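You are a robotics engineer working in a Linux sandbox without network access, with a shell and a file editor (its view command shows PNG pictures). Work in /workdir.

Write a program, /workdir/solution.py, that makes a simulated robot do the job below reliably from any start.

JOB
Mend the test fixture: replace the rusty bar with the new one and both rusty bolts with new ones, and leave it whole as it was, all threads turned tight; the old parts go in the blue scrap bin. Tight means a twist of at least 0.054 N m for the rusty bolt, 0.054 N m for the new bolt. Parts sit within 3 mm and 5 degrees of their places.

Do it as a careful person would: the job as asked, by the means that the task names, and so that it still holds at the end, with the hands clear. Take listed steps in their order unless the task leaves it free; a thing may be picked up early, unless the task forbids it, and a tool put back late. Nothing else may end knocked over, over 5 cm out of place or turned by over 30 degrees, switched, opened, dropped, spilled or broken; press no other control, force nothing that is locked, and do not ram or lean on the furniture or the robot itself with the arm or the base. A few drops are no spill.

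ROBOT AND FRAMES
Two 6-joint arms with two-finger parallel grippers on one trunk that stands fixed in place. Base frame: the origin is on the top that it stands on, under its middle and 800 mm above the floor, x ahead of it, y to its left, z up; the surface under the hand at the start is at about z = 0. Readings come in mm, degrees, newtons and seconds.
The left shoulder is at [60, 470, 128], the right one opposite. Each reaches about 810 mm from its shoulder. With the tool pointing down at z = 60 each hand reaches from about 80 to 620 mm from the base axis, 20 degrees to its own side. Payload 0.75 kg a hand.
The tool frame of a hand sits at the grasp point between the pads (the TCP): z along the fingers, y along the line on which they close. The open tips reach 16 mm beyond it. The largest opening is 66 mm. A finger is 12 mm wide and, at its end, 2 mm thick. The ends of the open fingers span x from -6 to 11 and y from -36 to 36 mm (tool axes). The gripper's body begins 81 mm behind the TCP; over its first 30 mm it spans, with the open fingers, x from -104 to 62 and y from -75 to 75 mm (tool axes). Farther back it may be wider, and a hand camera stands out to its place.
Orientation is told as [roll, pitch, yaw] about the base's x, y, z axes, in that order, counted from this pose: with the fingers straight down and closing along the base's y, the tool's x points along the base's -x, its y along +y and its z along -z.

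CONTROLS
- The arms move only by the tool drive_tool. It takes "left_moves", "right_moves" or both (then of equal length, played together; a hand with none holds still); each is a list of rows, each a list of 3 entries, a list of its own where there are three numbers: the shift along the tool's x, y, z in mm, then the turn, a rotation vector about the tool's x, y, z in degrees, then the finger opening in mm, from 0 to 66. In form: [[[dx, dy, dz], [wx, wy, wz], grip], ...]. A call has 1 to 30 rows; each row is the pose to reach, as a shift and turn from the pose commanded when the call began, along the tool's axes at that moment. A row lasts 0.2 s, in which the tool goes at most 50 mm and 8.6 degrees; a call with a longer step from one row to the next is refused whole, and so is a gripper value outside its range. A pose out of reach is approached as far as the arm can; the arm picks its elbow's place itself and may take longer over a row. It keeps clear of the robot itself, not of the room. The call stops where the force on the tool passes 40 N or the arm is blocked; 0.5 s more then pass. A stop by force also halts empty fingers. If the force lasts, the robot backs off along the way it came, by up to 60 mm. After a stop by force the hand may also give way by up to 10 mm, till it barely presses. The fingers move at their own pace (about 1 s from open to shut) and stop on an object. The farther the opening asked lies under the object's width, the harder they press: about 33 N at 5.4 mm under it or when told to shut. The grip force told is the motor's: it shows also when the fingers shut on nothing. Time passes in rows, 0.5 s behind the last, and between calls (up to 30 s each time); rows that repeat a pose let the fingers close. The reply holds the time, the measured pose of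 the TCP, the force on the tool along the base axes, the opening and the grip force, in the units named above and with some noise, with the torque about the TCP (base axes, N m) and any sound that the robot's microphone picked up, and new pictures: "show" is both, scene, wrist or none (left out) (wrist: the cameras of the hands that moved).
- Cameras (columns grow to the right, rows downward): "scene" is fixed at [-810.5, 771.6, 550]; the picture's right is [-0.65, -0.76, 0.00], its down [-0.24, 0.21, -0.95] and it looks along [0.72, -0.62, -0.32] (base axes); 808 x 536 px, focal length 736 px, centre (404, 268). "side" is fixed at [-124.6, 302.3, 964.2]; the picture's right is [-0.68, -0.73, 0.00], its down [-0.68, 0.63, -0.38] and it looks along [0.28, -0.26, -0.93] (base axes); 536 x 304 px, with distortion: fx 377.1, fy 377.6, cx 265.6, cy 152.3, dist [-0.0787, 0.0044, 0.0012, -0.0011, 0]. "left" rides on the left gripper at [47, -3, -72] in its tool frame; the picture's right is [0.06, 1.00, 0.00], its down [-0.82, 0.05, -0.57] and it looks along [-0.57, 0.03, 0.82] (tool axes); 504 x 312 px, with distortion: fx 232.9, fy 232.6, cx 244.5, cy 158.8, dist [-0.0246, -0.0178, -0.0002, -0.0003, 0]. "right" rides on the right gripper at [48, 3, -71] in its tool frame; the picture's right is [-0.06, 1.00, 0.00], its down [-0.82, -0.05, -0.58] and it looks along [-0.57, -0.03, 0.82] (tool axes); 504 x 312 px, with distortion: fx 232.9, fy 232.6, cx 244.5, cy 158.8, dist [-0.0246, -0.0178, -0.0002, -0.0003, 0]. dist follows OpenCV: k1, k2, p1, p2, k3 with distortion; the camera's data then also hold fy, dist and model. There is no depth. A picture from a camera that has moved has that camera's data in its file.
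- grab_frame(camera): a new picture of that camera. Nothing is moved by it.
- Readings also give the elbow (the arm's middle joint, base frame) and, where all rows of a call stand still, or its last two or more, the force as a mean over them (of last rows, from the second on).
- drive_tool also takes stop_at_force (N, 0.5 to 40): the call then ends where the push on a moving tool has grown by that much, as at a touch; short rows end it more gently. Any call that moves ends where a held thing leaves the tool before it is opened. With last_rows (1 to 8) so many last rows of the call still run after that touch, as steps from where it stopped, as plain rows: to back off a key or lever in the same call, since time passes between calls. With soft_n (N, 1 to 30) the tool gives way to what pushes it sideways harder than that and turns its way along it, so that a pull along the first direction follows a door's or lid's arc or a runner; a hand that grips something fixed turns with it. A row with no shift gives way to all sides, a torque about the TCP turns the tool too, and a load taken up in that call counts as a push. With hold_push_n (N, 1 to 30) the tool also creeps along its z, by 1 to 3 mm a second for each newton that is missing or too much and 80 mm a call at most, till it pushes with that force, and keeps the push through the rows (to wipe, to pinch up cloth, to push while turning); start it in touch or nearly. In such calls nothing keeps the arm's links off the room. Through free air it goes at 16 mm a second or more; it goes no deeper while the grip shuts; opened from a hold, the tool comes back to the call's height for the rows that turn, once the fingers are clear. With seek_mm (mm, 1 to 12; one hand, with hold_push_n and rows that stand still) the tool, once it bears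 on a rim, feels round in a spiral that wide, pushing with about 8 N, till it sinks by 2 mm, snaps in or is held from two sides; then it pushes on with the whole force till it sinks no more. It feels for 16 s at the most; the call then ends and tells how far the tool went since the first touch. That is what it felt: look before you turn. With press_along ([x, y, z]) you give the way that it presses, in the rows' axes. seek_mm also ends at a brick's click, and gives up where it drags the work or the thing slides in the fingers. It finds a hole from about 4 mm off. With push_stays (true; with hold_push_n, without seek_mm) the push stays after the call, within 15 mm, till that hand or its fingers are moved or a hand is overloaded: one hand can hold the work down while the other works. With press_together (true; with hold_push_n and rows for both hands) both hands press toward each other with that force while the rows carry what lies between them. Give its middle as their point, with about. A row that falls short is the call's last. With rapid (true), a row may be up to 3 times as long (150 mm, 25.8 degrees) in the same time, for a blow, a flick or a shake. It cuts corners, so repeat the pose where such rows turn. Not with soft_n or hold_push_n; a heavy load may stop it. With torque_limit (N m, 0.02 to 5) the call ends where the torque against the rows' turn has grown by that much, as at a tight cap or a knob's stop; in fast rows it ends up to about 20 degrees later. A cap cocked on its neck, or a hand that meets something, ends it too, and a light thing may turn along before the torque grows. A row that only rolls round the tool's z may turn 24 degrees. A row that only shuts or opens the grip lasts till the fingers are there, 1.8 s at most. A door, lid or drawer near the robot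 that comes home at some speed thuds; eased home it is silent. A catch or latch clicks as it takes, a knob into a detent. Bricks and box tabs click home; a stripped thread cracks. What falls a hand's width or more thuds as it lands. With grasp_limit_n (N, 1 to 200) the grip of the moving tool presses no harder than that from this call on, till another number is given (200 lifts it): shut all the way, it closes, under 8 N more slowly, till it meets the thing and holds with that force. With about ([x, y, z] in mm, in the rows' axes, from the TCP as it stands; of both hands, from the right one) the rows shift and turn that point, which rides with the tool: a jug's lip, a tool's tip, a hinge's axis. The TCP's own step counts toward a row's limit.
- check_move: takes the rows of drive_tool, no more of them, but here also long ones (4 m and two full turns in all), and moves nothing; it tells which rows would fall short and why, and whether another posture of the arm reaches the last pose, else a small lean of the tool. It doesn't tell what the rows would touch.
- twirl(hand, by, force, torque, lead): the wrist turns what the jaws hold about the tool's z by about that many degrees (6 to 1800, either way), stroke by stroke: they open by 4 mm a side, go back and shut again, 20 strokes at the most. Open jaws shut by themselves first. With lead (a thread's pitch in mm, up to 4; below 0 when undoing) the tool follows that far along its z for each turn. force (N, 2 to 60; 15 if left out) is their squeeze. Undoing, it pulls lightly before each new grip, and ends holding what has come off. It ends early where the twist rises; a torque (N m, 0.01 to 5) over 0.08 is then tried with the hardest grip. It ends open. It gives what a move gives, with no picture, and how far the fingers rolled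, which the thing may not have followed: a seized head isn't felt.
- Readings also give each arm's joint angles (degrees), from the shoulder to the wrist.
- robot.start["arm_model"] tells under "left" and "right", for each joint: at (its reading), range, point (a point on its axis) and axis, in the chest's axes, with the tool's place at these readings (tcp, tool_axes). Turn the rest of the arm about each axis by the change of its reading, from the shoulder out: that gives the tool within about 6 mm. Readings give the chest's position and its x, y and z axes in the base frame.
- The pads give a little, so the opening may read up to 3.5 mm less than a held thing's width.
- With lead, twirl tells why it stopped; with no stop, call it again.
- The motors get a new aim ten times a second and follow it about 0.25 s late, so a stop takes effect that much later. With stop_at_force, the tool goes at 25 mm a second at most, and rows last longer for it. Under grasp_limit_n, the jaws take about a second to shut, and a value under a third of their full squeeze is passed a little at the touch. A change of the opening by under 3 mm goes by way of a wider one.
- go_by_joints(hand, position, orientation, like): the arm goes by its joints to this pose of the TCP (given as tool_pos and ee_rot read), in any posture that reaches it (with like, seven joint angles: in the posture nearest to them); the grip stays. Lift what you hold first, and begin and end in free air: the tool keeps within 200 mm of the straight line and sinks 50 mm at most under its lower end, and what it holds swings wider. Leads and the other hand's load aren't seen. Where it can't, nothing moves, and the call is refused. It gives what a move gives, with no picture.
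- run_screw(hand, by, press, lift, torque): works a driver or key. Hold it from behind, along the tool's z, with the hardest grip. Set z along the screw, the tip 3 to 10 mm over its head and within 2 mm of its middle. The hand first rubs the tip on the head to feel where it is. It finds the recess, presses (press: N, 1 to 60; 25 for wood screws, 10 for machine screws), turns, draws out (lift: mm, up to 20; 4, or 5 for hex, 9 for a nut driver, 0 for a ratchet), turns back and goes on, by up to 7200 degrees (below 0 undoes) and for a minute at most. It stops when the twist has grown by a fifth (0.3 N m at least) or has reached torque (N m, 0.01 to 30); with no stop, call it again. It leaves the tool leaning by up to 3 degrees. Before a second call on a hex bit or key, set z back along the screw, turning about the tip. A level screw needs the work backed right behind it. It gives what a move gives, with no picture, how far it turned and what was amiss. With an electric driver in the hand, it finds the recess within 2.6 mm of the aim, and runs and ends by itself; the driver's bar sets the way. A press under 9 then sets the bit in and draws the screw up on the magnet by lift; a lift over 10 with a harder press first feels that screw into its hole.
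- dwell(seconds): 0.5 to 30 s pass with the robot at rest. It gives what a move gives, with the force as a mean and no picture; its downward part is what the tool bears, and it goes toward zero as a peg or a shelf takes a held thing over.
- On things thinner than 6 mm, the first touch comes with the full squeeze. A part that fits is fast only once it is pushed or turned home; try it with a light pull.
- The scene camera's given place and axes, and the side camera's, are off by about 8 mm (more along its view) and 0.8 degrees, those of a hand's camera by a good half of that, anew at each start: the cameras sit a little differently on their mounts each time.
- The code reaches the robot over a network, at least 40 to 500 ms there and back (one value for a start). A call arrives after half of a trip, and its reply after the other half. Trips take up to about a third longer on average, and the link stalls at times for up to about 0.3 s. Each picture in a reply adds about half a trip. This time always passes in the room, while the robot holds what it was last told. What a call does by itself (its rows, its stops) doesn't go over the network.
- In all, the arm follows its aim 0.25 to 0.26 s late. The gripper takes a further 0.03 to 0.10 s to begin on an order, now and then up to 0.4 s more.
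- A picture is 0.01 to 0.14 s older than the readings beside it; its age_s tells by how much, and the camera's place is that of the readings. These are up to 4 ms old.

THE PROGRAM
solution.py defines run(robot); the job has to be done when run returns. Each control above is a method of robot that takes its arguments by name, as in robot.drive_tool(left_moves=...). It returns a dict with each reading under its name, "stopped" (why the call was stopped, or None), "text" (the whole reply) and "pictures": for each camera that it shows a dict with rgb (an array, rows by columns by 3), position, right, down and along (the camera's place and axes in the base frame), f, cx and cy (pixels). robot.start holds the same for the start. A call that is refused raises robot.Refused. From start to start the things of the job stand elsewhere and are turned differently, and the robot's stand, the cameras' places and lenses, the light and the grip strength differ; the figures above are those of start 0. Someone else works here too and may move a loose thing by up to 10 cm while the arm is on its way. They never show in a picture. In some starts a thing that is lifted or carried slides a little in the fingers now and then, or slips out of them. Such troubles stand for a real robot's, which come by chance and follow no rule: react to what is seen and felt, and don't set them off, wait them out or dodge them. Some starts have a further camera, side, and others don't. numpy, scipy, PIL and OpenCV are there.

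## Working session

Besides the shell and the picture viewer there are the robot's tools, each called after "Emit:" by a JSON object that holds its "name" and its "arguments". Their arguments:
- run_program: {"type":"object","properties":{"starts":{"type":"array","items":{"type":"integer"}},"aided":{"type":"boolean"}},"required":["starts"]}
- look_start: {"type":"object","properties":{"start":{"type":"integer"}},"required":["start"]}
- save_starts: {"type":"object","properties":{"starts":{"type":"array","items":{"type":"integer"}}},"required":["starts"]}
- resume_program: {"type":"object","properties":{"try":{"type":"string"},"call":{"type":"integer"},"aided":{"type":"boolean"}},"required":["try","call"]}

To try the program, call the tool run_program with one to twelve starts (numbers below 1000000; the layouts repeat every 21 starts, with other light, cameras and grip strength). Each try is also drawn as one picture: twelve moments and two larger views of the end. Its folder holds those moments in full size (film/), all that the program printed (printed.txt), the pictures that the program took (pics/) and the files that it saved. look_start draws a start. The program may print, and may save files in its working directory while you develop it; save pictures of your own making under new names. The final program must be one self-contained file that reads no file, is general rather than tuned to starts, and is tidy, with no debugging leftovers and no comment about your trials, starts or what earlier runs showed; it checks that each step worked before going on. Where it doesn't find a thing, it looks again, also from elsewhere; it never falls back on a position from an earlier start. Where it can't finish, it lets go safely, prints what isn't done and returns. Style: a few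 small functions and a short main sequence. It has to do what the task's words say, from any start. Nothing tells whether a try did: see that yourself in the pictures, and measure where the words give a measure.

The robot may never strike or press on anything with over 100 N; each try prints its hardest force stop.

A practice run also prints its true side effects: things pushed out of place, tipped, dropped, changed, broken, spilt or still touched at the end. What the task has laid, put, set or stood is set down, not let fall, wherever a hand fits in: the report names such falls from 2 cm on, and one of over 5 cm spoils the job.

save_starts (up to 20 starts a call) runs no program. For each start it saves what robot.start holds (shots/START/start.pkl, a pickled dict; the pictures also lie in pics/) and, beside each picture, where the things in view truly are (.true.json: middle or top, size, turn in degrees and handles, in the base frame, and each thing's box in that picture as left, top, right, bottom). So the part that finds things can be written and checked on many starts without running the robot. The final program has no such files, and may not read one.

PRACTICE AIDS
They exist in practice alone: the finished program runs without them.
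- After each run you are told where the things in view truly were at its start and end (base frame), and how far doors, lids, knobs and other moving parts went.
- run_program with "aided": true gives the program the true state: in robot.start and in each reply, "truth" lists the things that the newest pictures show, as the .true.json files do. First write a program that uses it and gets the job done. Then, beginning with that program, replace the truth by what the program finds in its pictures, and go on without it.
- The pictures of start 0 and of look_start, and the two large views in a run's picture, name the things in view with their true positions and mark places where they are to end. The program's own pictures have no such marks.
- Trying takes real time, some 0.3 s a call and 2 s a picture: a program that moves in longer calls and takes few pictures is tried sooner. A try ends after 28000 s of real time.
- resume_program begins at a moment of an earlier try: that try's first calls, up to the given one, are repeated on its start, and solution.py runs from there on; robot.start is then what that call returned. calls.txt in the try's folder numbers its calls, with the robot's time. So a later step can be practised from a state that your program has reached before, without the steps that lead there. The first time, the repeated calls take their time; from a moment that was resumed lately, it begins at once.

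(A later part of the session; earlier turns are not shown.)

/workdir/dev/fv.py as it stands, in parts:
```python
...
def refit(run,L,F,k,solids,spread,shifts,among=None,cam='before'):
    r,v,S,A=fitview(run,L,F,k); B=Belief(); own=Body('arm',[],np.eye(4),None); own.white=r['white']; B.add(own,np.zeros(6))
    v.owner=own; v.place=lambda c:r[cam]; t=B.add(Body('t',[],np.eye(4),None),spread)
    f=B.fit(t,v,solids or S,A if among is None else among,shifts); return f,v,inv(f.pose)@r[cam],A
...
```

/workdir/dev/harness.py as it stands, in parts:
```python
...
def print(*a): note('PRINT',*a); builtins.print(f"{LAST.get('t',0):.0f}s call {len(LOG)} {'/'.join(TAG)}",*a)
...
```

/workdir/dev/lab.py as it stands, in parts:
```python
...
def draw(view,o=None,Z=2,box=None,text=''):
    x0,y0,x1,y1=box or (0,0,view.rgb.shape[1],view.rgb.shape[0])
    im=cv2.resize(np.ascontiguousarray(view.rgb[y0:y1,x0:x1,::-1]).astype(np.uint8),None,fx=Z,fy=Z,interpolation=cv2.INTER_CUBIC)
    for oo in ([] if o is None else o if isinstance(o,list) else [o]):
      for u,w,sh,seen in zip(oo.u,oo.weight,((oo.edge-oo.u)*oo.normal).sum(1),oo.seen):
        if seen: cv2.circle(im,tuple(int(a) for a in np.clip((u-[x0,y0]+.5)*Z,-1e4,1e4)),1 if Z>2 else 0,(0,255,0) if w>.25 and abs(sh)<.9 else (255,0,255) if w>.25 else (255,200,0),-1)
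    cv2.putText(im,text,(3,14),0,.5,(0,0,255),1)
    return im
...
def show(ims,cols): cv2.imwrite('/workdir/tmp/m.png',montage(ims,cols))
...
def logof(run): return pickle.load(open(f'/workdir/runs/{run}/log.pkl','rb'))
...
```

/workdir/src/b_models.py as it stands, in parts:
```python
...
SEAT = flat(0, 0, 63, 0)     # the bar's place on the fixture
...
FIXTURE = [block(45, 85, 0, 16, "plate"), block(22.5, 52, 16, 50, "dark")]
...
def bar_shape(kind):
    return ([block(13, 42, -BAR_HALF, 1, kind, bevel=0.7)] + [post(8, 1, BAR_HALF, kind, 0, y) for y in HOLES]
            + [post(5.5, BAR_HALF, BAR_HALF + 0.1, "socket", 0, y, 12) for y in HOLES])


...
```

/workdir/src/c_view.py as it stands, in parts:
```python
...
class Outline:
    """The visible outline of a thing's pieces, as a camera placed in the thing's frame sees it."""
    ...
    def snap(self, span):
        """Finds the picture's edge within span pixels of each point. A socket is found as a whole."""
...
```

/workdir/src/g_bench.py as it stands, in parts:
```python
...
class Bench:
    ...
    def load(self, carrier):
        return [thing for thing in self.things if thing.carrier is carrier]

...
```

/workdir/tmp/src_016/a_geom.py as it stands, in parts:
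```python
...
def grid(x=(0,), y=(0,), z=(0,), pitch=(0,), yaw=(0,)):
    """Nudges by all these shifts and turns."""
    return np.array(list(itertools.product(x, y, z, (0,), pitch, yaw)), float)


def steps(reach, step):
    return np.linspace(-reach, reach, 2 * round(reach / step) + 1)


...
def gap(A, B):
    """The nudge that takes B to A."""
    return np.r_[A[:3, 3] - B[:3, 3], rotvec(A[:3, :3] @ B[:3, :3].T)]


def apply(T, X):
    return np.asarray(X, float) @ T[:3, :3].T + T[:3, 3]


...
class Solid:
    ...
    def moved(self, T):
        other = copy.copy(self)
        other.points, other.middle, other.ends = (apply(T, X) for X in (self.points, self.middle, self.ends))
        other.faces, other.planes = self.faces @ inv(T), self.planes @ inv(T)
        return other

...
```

```bash
cd /workdir/dev; python - <<'EOF'
from fv import *
F=pickle.load(open(f'/workdir/runs/016_start14/fits.pkl','rb'))
for k in list(range(11,23))+list(range(32,44)):
    r=F[k]; print(k,r['name'],r['side'],r['pic'],round(r['share'],2),round(r['surprise'],1),r['adopted'],gap(r['after'],r['before']).round(1),r['after'][:3,3].round(1))
EOF
python fv.py 016_start14 3 2 13,16,17,18,19,22
```

```text
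11 test fixture right 19 0.78 3.7 False [30.8  6.4 -2.9 -0.3 -5.2  7.1] [  13.2 -115.9  294. ]
12 test fixture right 19 0.34 3.2 False [34.6 -2.8 -1.  -2.3 -4.1  7.1] [  17.  -125.   295.8]
13 test fixture right 21 0.84 3.4 True [27.8  6.1 -3.7  0.4 -4.8  6.5] [ 13.1 -44.4 292.7]
14 test fixture right 21 0.32 3.5 False [28.3 -5.2 -1.4 -3.3 -4.5  7. ] [ 13.6 -55.7 295.1]
15 test fixture right 21 0.84 0.7 False [-0.8  0.7 -0.  -0.1 -0.2  0. ] [ 12.2 -43.6 292.7]
16 test fixture right 19 0.64 3.2 True [-0.5 -0.5 -0.6 -0.  -0.5  0.1] [  12.6 -117.1  293.3]
17 test fixture right 17 0.6 2.4 True [-1.4 -0.5 -0.8  0.1 -0.3  0. ] [  12.5 -186.2  292.6]
18 test fixture right 15 0.57 3.2 True [-0.7  0.6  0.4 -0.2 -0.1  0. ] [  13.3 -256.3  293. ]
19 test fixture right 13 0.43 6.1 False [-0.8  1.9  3.6 -0.7  0.   0. ] [  12.7 -327.6  297.8]
20 test fixture right 23 0.79 1.4 True [ 1.   1.1  0.5 -0.  -0.   0.3] [ -0.1 -85.9 246.2]
21 rusty bar right 23 0.8 1.0 True [ 0.2  1.5 -0.  -0.   0.   0. ] [  0.1 -84.4 183.2]
22 test fixture right 25 0.66 1.6 True [ 0.5  1.1  0.2 -0.3 -0.   0.2] [ -4.3 -71.9 186.5]
32 test fixture right 58 0.75 2.7 True [-2.7 -3.   3.9 -0.1 -0.2 -0.4] [  39.2 -117.4  280.8]
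33 test fixture right 58 0.39 8.8 False [ -3.8 -12.5   7.6  -1.8  -0.6  -0.3] [  38.1 -126.9  284.5]
34 test fixture right 60 0.71 4.2 False [-2.8 -4.1  7.5  0.1 -0.5 -0.3] [ 39.1 -48.5 285. ]
35 test fixture right 60 0.41 7.7 False [ -2.4 -10.3   9.7  -1.3  -0.5  -0.2] [ 39.5 -54.7 287.1]
36 test fixture right 60 0.62 2.2 True [-0.8 -0.2  1.3  0.  -0.2  0. ] [ 38.8 -47.7 283.2]
37 test fixture right 58 0.78 0.6 False [-0.3  0.2  0.1 -0.  -0.1 -0. ] [  38.1 -117.4  282.1]
38 test fixture right 56 0.71 1.6 True [-0.9 -0.2 -0.4  0.  -0.2 -0.1] [  36.8 -188.4  281.5]
39 test fixture right 54 0.57 4.8 True [-0.6  1.1  1.2 -0.3 -0.1  0.1] [  35.6 -258.1  281.2]
40 test fixture right 52 0.58 4.1 True [ 1.   0.8  1.5 -0.1  0.3  0. ] [  35.3 -326.7  283. ]
41 test fixture right 62 0.83 4.5 True [ 0.3  1.5 -3.1 -0.3  0.1  0.1] [ -0.  -85.2 243.5]
42 rusty bar right 62 0.76 0.8 True [ 0.8 -1.  -0.   0.  -0.   0.4] [  1.  -84.7 180.5]
43 test fixture right 64 0.76 4.3 True [ 1.1  1.9 -1.6 -0.2 -0.  -0.1] [ -3.4 -71.3 185.8]
```

View /workdir/tmp/m.png

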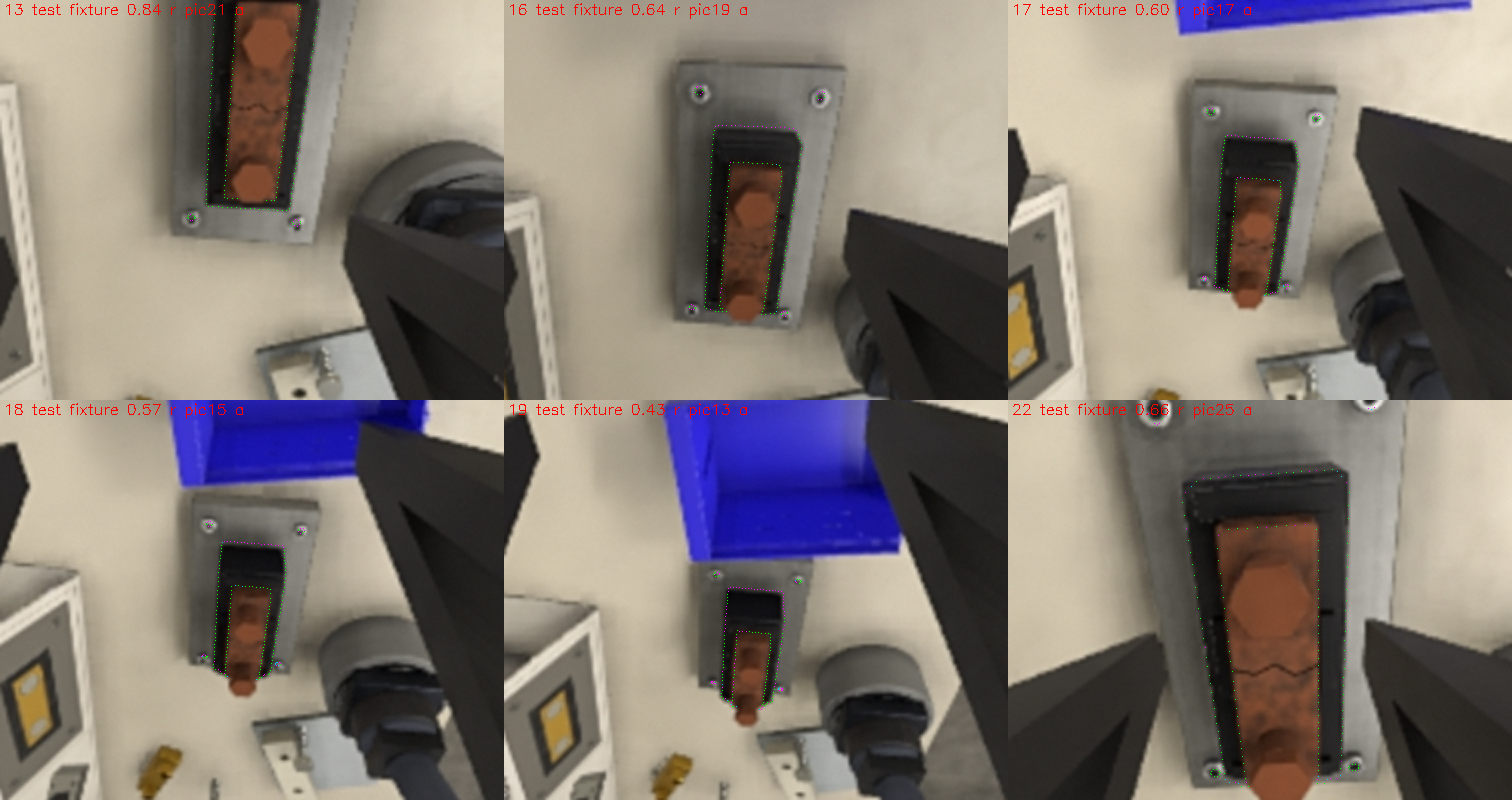

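```bash
cd /workdir/dev; cat > t39.py <<'EOF'
from fv import *
run='016_start14'; st,L=logof(run); F=pickle.load(open(f'/workdir/runs/{run}/fits.pkl','rb')); ims=[]
S=FIXTURE+[s.moved(SEAT) for s in bar_shape('rust')]
for k in (20,22,41,43):
  for sp in ([1,1,1,.5,.5,.5],[4,4,4,2,2,2]):
    f,v,cam,A=refit(run,L,F,k,S,sp,grid(steps(3,1.5),steps(3,1.5),steps(4.5,1.5)),cam='after')
    print(k,sp[0],round(f.share,2),gap(cam,F[k]['after']).round(1),'head moves',(apply(f.pose,(0,-28,80))-(0,-28,80)).round(1))
  o=Outline(S,v,cam,A).snap(2); ims.append(draw(v,o,4,(190,0,310,215),str(k)))
show(ims,4)
EOF
python t39.py
```

```text
20 1 0.8 [ 1.1  3.6  1.4 -0.9  0.3  0.1] head moves [-0.2 -1.  -0.6]
20 4 0.86 [ 1.   7.5  3.2 -1.9  0.2  0.1] head moves [-0.2 -1.9 -1.4]
22 1 0.67 [ 0.7  2.5  0.3 -0.5  0.2  0. ] head moves [-0.2 -1.6  0. ]
22 4 0.69 [ 0.8  2.8  0.5 -0.6  0.3  0. ] head moves [-0.3 -1.6 -0. ]
41 1 0.84 [ 1.2  1.1 -0.7 -0.2  0.3  0.1] head moves [-0.2 -0.4  1. ]
41 4 0.8 [ 2.1  1.7 -0.8 -0.4  0.6  0.1] head moves [-0.4 -0.6  1.2]
43 1 0.78 [ 2.1  2.7  0.7 -0.9  0.8  0.1] head moves [-0.6 -1.  -0.1]
43 4 0.76 [ 2.7  3.   0.9 -1.   1.1  0.1] head moves [-0.7 -1.2 -0.2]
```

View /workdir/tmp/m.png

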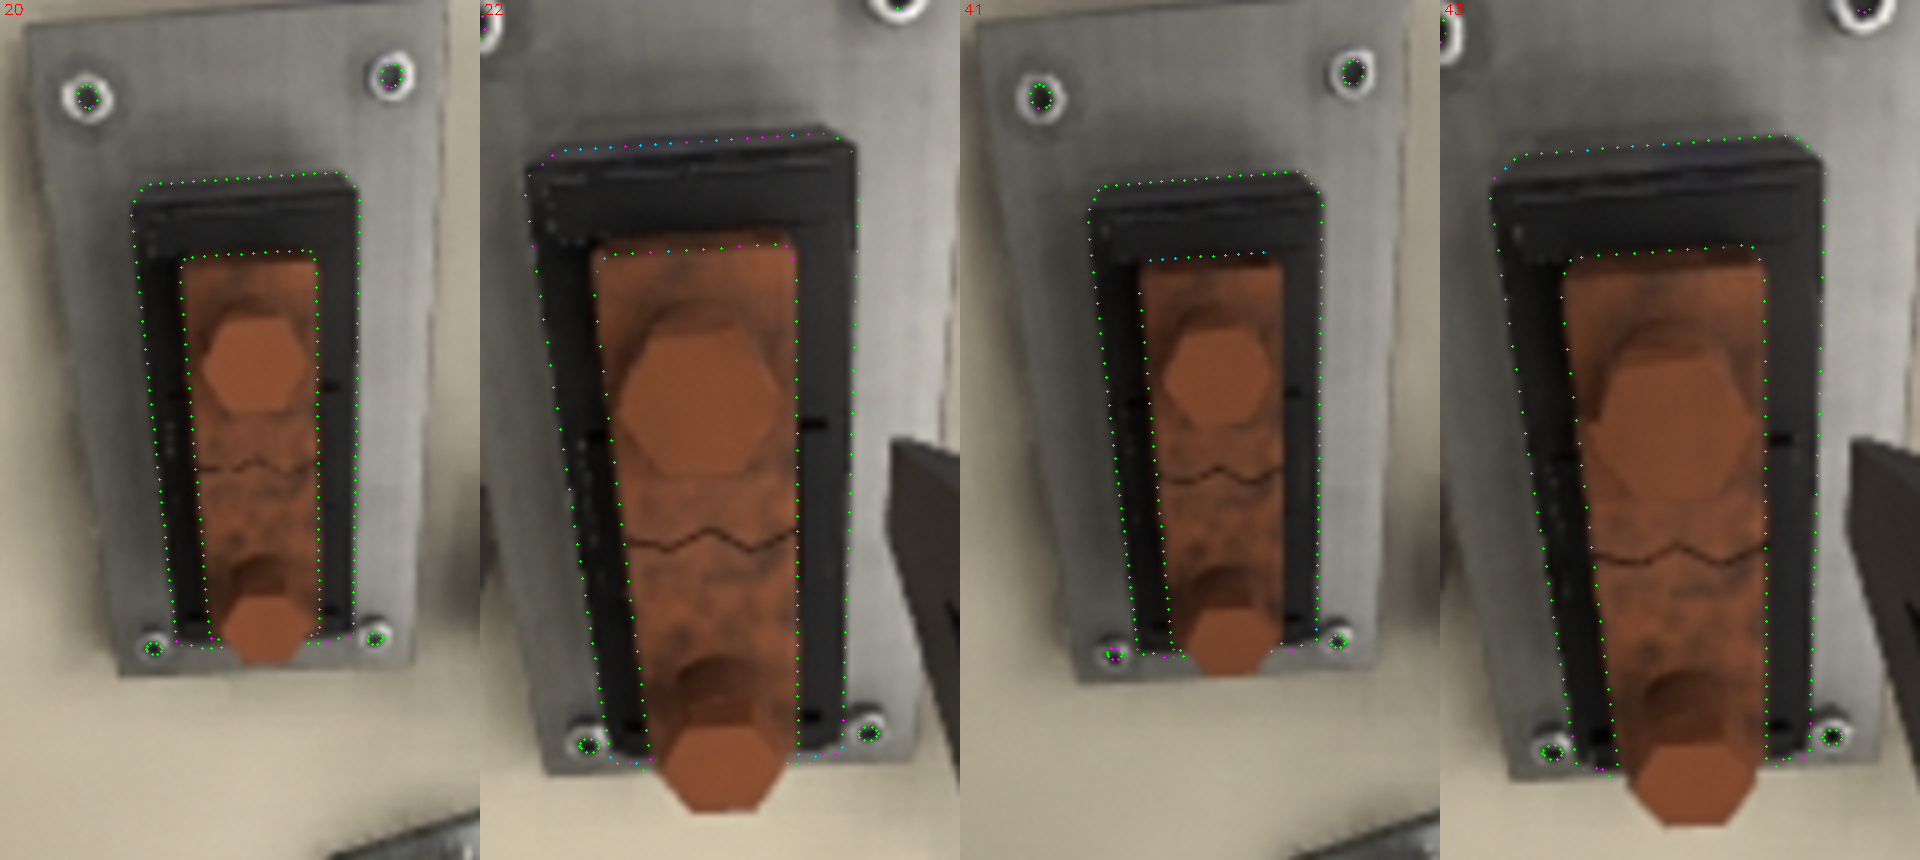

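```bash
cd /workdir && wc -l src/* && cat src/a_geom.py src/b_models.py src/c_view.py
```

```text
  151 src/a_geom.py
   51 src/b_models.py
  157 src/c_view.py
   83 src/d_belief.py
  197 src/e_arm.py
   90 src/f_plan.py
  103 src/g_bench.py
  109 src/g_find.py
  183 src/h_job.py
  148 src/i_bolts.py
   56 src/j_main.py
 1328 total
import copy
import functools
import itertools
from types import SimpleNamespace

import cv2
import numpy as np
from scipy import ndimage
from scipy.spatial import ConvexHull
from scipy.spatial.transform import Rotation

# ---------------------------------------------------------------- poses

UP = np.array([0.0, 0.0, 1.0])
DOWN_POSE = np.diag([-1.0, 1.0, -1.0])
inv, norm = np.linalg.inv, np.linalg.norm


def unit(v):
    return v / norm(v, axis=-1, keepdims=True)


def rot(vector):
    """Rotation matrix of a rotation vector in degrees."""
    return cv2.Rodrigues(np.radians(np.array(vector, float)))[0]


def rotvec(R):
    return Rotation.from_matrix(R[:3, :3]).as_rotvec(degrees=True)


def pose(p=(0, 0, 0), R=np.eye(3)):
    T = np.eye(4)
    T[:3, :3], T[:3, 3] = R, p
    return T


def flat(x, y, z, yaw):
    return pose((x, y, z), rot((0, 0, yaw)))


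def raised(T, height):
    return pose((0, 0, height)) @ T


def facing(yaw, pitch=0):
    """The tool's orientation with its camera looking toward yaw, the fingers leaning that way by pitch."""
    return rot((0, 0, yaw)) @ rot((0, -pitch, 0)) @ DOWN_POSE


def nudge(T, v):
    """T shifted by v[:3] and turned in place by v[3:], both in its parent's axes."""
    return pose(T[:3, 3] + v[:3], rot(v[3:6]) @ T[:3, :3])


def grid(x=(0,), y=(0,), z=(0,), pitch=(0,), yaw=(0,)):
    """Nudges by all these shifts and turns."""
    return np.array(list(itertools.product(x, y, z, (0,), pitch, yaw)), float)


def steps(reach, step):
    return np.linspace(-reach, reach, 2 * round(reach / step) + 1)


def around(reach, yaw=(0,)):
    return grid(steps(reach, 1.5), steps(reach, 1.5), yaw=yaw)


def gap(A, B):
    """The nudge that takes B to A."""
    return np.r_[A[:3, 3] - B[:3, 3], rotvec(A[:3, :3] @ B[:3, :3].T)]


def apply(T, X):
    return np.asarray(X, float) @ T[:3, :3].T + T[:3, 3]


def heading(v):
    return np.degrees(np.arctan2(v[1], v[0]))


def ramp(x, low, high):
    return np.clip((x - low) / (high - low), 0, 1)


def wrap(angle, period=360):
    return (angle + period / 2) % period - period / 2


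def angle_between(a, b):
    return np.degrees(np.arccos(np.clip(unit(a) @ unit(b), -1, 1)))


# ---------------------------------------------------------------- shapes

class Solid:
    """A convex piece of a thing; its kind tells how its outline looks."""

    def __init__(self, points, kind):
        self.points, self.kind = np.asarray(points, float), kind
        hull = ConvexHull(self.points)
        self.faces, self.middle = hull.equations, self.points.mean(0)
        self.planes = np.unique(hull.equations.round(6), axis=0)
        face, corner = np.nonzero(hull.neighbors > np.arange(len(self.faces))[:, None])
        self.sides = np.c_[face, hull.neighbors[face, corner]]
        self.ends = self.points[np.c_[hull.simplices[face, (corner + 1) % 3],
                                      hull.simplices[face, (corner + 2) % 3]]]

    def moved(self, T):
        other = copy.copy(self)
        other.points, other.middle, other.ends = (apply(T, X) for X in (self.points, self.middle, self.ends))
        other.faces, other.planes = self.faces @ inv(T), self.planes @ inv(T)
        return other

    def hit(self, eye, rays):
        """How far along each ray the piece is met; inf where it is missed."""
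        slope = rays @ self.planes[:, :3].T
        t = -(self.planes[:, :3] @ eye + self.planes[:, 3]) / np.where(slope == 0, 1e-12, slope)
        near, far = np.where(slope < 0, t, 0).max(1), np.where(slope >= 0, t, np.inf).min(1)
        return np.where(near < far, near, np.inf)

    def rim(self, eye, step):
        """Points on the outline seen from eye, each with its way along and its way out."""
        front = self.faces[:, :3] @ eye + self.faces[:, 3] > 0
        a, b = self.ends[front[self.sides[:, 0]] != front[self.sides[:, 1]]].transpose(1, 0, 2)
        count = np.maximum(1, np.round(norm(np.cross(b - a, unit(a - eye)), axis=1) / step)).astype(int)
        edge = np.repeat(np.arange(len(a)), count)
        share = (np.arange(len(edge)) - (np.cumsum(count) - count)[edge] + 0.5) / count[edge]
        X, along = a[edge] + (b - a)[edge] * share[:, None], unit(b - a)[edge]
        out = unit(np.cross(along, X - eye))
        return X, along, out * np.sign(((X - self.middle) * out).sum(1))[:, None]

    def depth(self, X):
        """How deep each point lies inside; below zero it is outside."""
        return -(X @ self.planes[:, :3].T + self.planes[:, 3]).max(-1)

    def wire(self):
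        """Points along the edges."""
        return np.linspace(self.ends[:, 0], self.ends[:, 1], 7).reshape(-1, 3)


def block(half_x, half_y, z0, z1, kind, x=0, y=0, bevel=0):
    half, middle = np.array([half_x, half_y, (z1 - z0) / 2]), (x, y, (z0 + z1) / 2)
    corners = [middle + (half - cut) * signs for signs in itertools.product((-1, 1), repeat=3) for cut in bevel * (1 - np.eye(3))]
    return Solid(np.unique(corners, axis=0), kind)


def post(radius, z0, z1, kind, x=0, y=0, sides=16):
    a = np.arange(sides) * 2 * np.pi / sides
    return Solid([(x + radius * c, y + radius * s, z) for c, s in zip(np.cos(a), np.sin(a))
                  for z in (z0, z1)], kind)
# ---------------------------------------------------------------- the parts, each in its own frame

HOLES = (-28, 28)
SEAT = flat(0, 0, 63, 0)     # the bar's place on the fixture
BAR_HALF = 13                # from the bar's middle to its foot and to the tops of its bosses
HOME, LOOSE = 79.5, 87      # the height of a head's middle with the bolt screwed home, and with it just stuck in
TIP, HEAD = 37.5, 3.5        # from the middle of a bolt's head to its tip and to the head's faces
PAD = np.array([4, 0, 11])   # where the pads bear, in the tool's frame

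FIXTURE = [block(45, 85, 0, 16, "plate"), block(22.5, 52, 16, 50, "dark")]
FIXTURE += [block(17, 3.5, 50, 54, "dark", 0, y) for y in (-47, 47)]
FIXTURE += [post(8, 50, 50.1, "insert", 0, y) for y in HOLES]
FIXTURE += [post(2.3, 22.2, 22.3, "socket", x, y, 8) for x in (-32.2, 32.2) for y in (-70.8, 70.8)]
BIN = [Solid([(x, y, z) for x in (-52, 52) for y, z in ((-61, 0), (57, 0), (-69, 31), (-58, 76), (59, 76))], "blue"),
       block(52.5, 6, 64, 76, "blue", 0, 63.5)]
BIN_WALLS = [block(1, 58, 0, 76, "", x) for x in (-51, 51)] + [block(51, 1, 0, 76, "", 0, 57), block(51, 3, 0, 32, "", 0, -64)]
WORK_AREA = block(100, 350, -1, 0, "bench", 120)
TRUNK = [post(48, 0, 105, "trunk"), Solid([*post(26, 105, 106, "").points, *block(60, 90, 500, 501, "", -90).points], "trunk")]
SURROUNDINGS = TRUNK + [block(900, 900, -50, 0, "bench"),
                        Solid([(x, y, z) for y in (-130, 500) for x, z in ((245, 0), (410, 265), (450, 0))], "far side")]


def bar_shape(kind):
    return ([block(13, 42, -BAR_HALF, 1, kind, bevel=0.7)] + [post(8, 1, BAR_HALF, kind, 0, y) for y in HOLES]
            + [post(5.5, BAR_HALF, BAR_HALF + 0.1, "socket", 0, y, 12) for y in HOLES])


def bolt_shape(shank, head):
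    return [post(5, -TIP, -HEAD, shank), post(9.81, -HEAD, HEAD, head, sides=6)]


def both_fingers(opening, *parts):
    return [Solid((np.array(part) + (0, opening / 2, 0)) * (1, side, 1), "dark") for part in parts for side in (-1, 1)]


def fingers(opening):
    """The fingers as their own hand's camera sees them: the two ends, then the two roots."""
    return both_fingers(
        opening,
        [(9.2, 0, 17), (9.2, 1, 17.2), (-0.6, 0, 16.2), (-0.6, 2, 16), (16.4, 17.8, -20), (16, 3.5, -20),
         (-17.6, 4.6, -30), (-17, 20, -30)],
        [(17, 3.5, -20), (-17.6, 4.6, -30), (22, 22, -22), (22, 60, -30), (-17, 60, -30), (27, 5, -45),
         (27, 60, -45), (-26, 6, -55), (-26, 60, -55), (20, 5, -62), (20, 60, -62)])


def hand(opening):
    """The room that the whole hand takes up."""
    finger = [(x, y, z) for xs, ys, z in (((-1, 9), (0, 2), 17), ((-27, 26), (0, 36), -62)) for x in xs for y in ys]
    mount = [(x, y, z) for x, z in ((-30, -95), (-104, -100), (-118, -125), (-100, -150), (30, -200)) for y in (-27, 27)]
    return both_fingers(opening, finger) + [block(32, 73, -111, -62, "hand"), block(20, 22, -100, -62, "hand", 42),
                                            Solid(mount, "hand")]
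# ---------------------------------------------------------------- pictures

# How the colour changes from inside a kind of piece to outside it (weights of R, G, B).
LOOKS = {"dark": (0.33, 0.33, 0.33), "socket": (0.33, 0.33, 0.33), "insert": (-0.33, -0.33, -0.33),
         "rust": (-2.0, 2.0, 0.0), "brass": (-0.5, -0.7, 1.2), "blue": (0.4, 0.4, -0.8),
         "steel": (0.0, 0.0, 0.0), "thread": (0.0, 0.0, 0.0)}


def told_camera(picture):
    axes = np.array([picture[k] for k in ("right", "down", "along")]).T
    return pose(picture["position"], Rotation.from_matrix(axes).as_matrix())


class View:
    """A picture with its lens; place(change) gives its camera's pose as its owner is corrected."""

    def __init__(self, picture, owner, place):
        self.rgb, self.owner, self.place = picture["rgb"].astype(np.float32), owner, place
        self.focal = np.array([picture["f"], picture.get("fy", picture["f"])])
        self.centre = np.array([picture["cx"], picture["cy"]])
        self.dist = np.array(picture.get("dist", np.zeros(5)), float)
        self.hide([])

    @property
    def camera(self):
        return self.place(np.zeros(6))

    def pixels(self, X, camera=None):
        camera = self.camera if camera is None else camera
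        local = (X - camera[:3, 3]) @ camera[:3, :3]
        xy = local[..., :2] / np.maximum(local[..., 2:], 1.0)
        r2 = np.minimum((xy ** 2).sum(-1, keepdims=True), 2.0)
        return xy * (1 + r2 * (self.dist[0] + r2 * self.dist[1])) * self.focal + self.centre

    def rays(self, pixels):
        xy = seen = (np.asarray(pixels, float) - self.centre) / self.focal
        for _ in range(6):
            r2 = (xy ** 2).sum(-1, keepdims=True)
            xy = seen / (1 + r2 * (self.dist[0] + r2 * self.dist[1]))
        return np.concatenate([xy, np.ones_like(r2)], -1) @ self.camera[:3, :3].T

    def on_level(self, pixels, z):
        rays, eye = self.rays(pixels), self.camera[:3, 3]
        return eye + rays * (z - eye[2]) / np.minimum(rays[..., 2:], -1e-3)

    def at(self, image, pixels):
        u = np.clip(pixels + 0.5, 0, np.array(self.clear.shape[::-1]) - 1).astype(int)
        return image[u[..., 1], u[..., 0]]

    def mask(self, solids, camera=None, grow=0):
        mask = np.zeros_like(self.clear)
        for solid in solids:
            corners = np.clip(self.pixels(solid.points, camera), -5000, 5000)
            cv2.fillConvexPoly(mask, cv2.convexHull(np.round(corners).astype(np.int32)), 1)
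        return cv2.dilate(mask, np.ones((2 * grow + 1,) * 2, np.uint8))

    def hide(self, solids, camera=None):
        """Marks all of the picture as clear but its border and these pieces."""
        self.clear = np.pad(np.ones(np.subtract(self.rgb.shape[:2], 4), np.uint8), 2)
        self.clear &= 1 - self.mask(solids, camera, 3)

    def tint(self, kind):
        return self.tints.get(kind, self.clear)

    def tints(self):
        """How well each pixel has the colour of each kind of piece, from 0 to 1."""
        r, g, b = np.log((cv2.GaussianBlur(self.rgb, (0, 0), 0.7) + 8) / (self.owner.white + 8)).transpose(2, 0, 1)
        red, yellow, light = r - g, g - b, (r + g + b) / 3
        rust = ramp(red, 0.18, 0.36) * ramp(red - 0.6 * yellow, 0, 0.15)
        brass = ramp(yellow, 0.15, 0.4) * ramp(red - 0.6 * yellow, 0.1, -0.05)
        blue = ramp(-yellow, 0.3, 0.6)
        steel = 1 - np.maximum.reduce([rust, brass, blue])
        return {"rust": rust, "brass": brass, "blue": blue, "steel": steel, "thread": steel * ramp(light, -0.05, -0.3),
                "dark": np.maximum.reduce([ramp(light, -0.9, -1.3) * (1 - blue), rust, brass])}

    def gain(self):
        """How much a step of colour counts at each pixel: more in the shade."""
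        return 110 / (cv2.GaussianBlur(self.rgb, (0, 0), 1.5).mean(-1) + 35)

    def slopes(self):
        """Colour slopes: [row, column, colour, (right, down)]."""
        soft = cv2.GaussianBlur(self.rgb, (0, 0), 0.8)
        return np.stack([cv2.Sobel(soft, -1, 1, 0), cv2.Sobel(soft, -1, 0, 1)], -1) * self.gain[..., None, None] / 8


def evenly(normals):
    """Weights for the points of an outline by which each direction counts about the same."""
    return 1 / (np.exp(6 * (normals @ normals.T - 1)).sum(1) + 0.03 * len(normals))


class Outline:
    """The visible outline of a thing's pieces, as a camera placed in the thing's frame sees it."""

    def __init__(self, solids, view, camera, among=()):
        eye, every = camera[:3, 3], [*solids, *among]
        rims = [solid.rim(eye, 1.25 if solid.kind == "socket" else 2.5) for solid in solids]
        X, along, out = (np.concatenate(part) for part in zip(*rims))
        piece = np.repeat(np.arange(len(solids)), [len(rim[0]) for rim in rims])
        kinds = np.array([solid.kind for solid in every] + ["nothing"])

        def first_hit(offset):
            hits = np.array([solid.hit(eye, X + offset * out - eye) for solid in every])
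            return np.where(np.isfinite(hits.min(0)), hits.argmin(0), -1), hits.min(0)

        inside, (outside, how_far), beyond = first_hit(-0.3)[0], first_hit(0.3), first_hit(1.2)[0]
        keep = (inside == piece) & (kinds[outside] != kinds[piece]) & (how_far > 0.97)
        keep &= (kinds[beyond] == kinds[outside]) & np.isin(kinds[piece], list(LOOKS))
        self.view, self.X, self.piece, self.kinds = view, X[keep], piece[keep], kinds[piece[keep]]
        self.u, along, out = (view.pixels((X + 0.1 * way)[keep], camera) for way in (0, along, out))
        across = unit(along - self.u + 1e-9)[:, ::-1] * (1, -1)
        self.normal = across * np.sign(((out - self.u) * across).sum(1))[:, None]
        self.look = np.array([LOOKS[kind] for kind in self.kinds]).reshape(-1, 1, 3)

    def contrast(self, change):
        """Strength of colour changes [point, place, colour] in the way each point expects them."""
        return np.where(self.look.any(-1), (change * self.look).sum(-1), np.abs(change).max(-1))

    def belongs(self, u):
        """How well the colour just inside the pixels u[point, place] suits each point's piece."""
        inside, tints = u - 2 * self.normal[:, None], np.zeros(u.shape[:2])
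        for kind in set(self.kinds):
            tints[self.kinds == kind] = self.view.at(self.view.tint(kind), inside[self.kinds == kind])
        return 0.3 + 0.7 * tints

    def match(self, u):
        """How well each point fits the picture at several places u[point, place], from 0 to 1."""
        slopes = self.view.at(self.view.slopes, u)
        across, along = (self.contrast((slopes * way[:, None, None]).sum(-1))
                         for way in (self.normal, self.normal[:, ::-1] * (1, -1)))
        return np.tanh(np.maximum(across - abs(along), 0) / 7) * self.belongs(u) * self.view.at(self.view.clear, u)

    def snap(self, span):
        """Finds the picture's edge within span pixels of each point. A socket is found as a whole."""
        start, reach = self.u.copy(), np.full((len(self.u), 1), span)
        offsets = grid(steps(span, 1), steps(span, 1))[:, :2]
        matches = self.match(self.u[:, None] + offsets) * np.exp(-0.15 * (norm(offsets, axis=1) / span) ** 2)
        for piece in set(self.piece[self.kinds == "socket"]):
            start[self.piece == piece] += offsets[matches[self.piece == piece].sum(0).argmax()]
            reach[self.piece == piece] = 1
        s = np.arange(-span - 1.5, span + 1.75, 0.5)
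        path = (start[:, None] + self.normal[:, None] * s[:, None]).astype(np.float32)
        colours = cv2.remap(self.view.rgb, path, None, cv2.INTER_LINEAR) if len(path) else np.zeros((0, len(s), 3))
        strength, s, path = self.contrast(colours[:, 4:] - colours[:, :-4]), s[3:-3], path[:, 3:-3]
        before, peak, after = strength[:, :-2], strength[:, 1:-1], strength[:, 2:]
        merit = peak * (peak >= np.maximum(before, after)) * self.belongs(path) * self.view.at(self.view.gain, path)
        best = np.arange(len(path)), (merit * np.exp(-0.5 * (s / reach) ** 2)).argmax(1)
        between = np.clip((before - after) / np.minimum(before - 2 * peak + after, -1e-6), -1, 1)
        self.edge = start + self.normal * (s + 0.25 * between)[best][:, None]
        self.seen = self.view.at(self.view.clear, self.u) * self.view.at(self.view.clear, self.edge) > 0
        self.weight = self.seen * ramp(merit[best], 4, 20)
        return self

    def misfit(self, camera):
        return ((self.view.pixels(self.X, camera) - self.edge) * self.normal).sum(1) * self.weight
```

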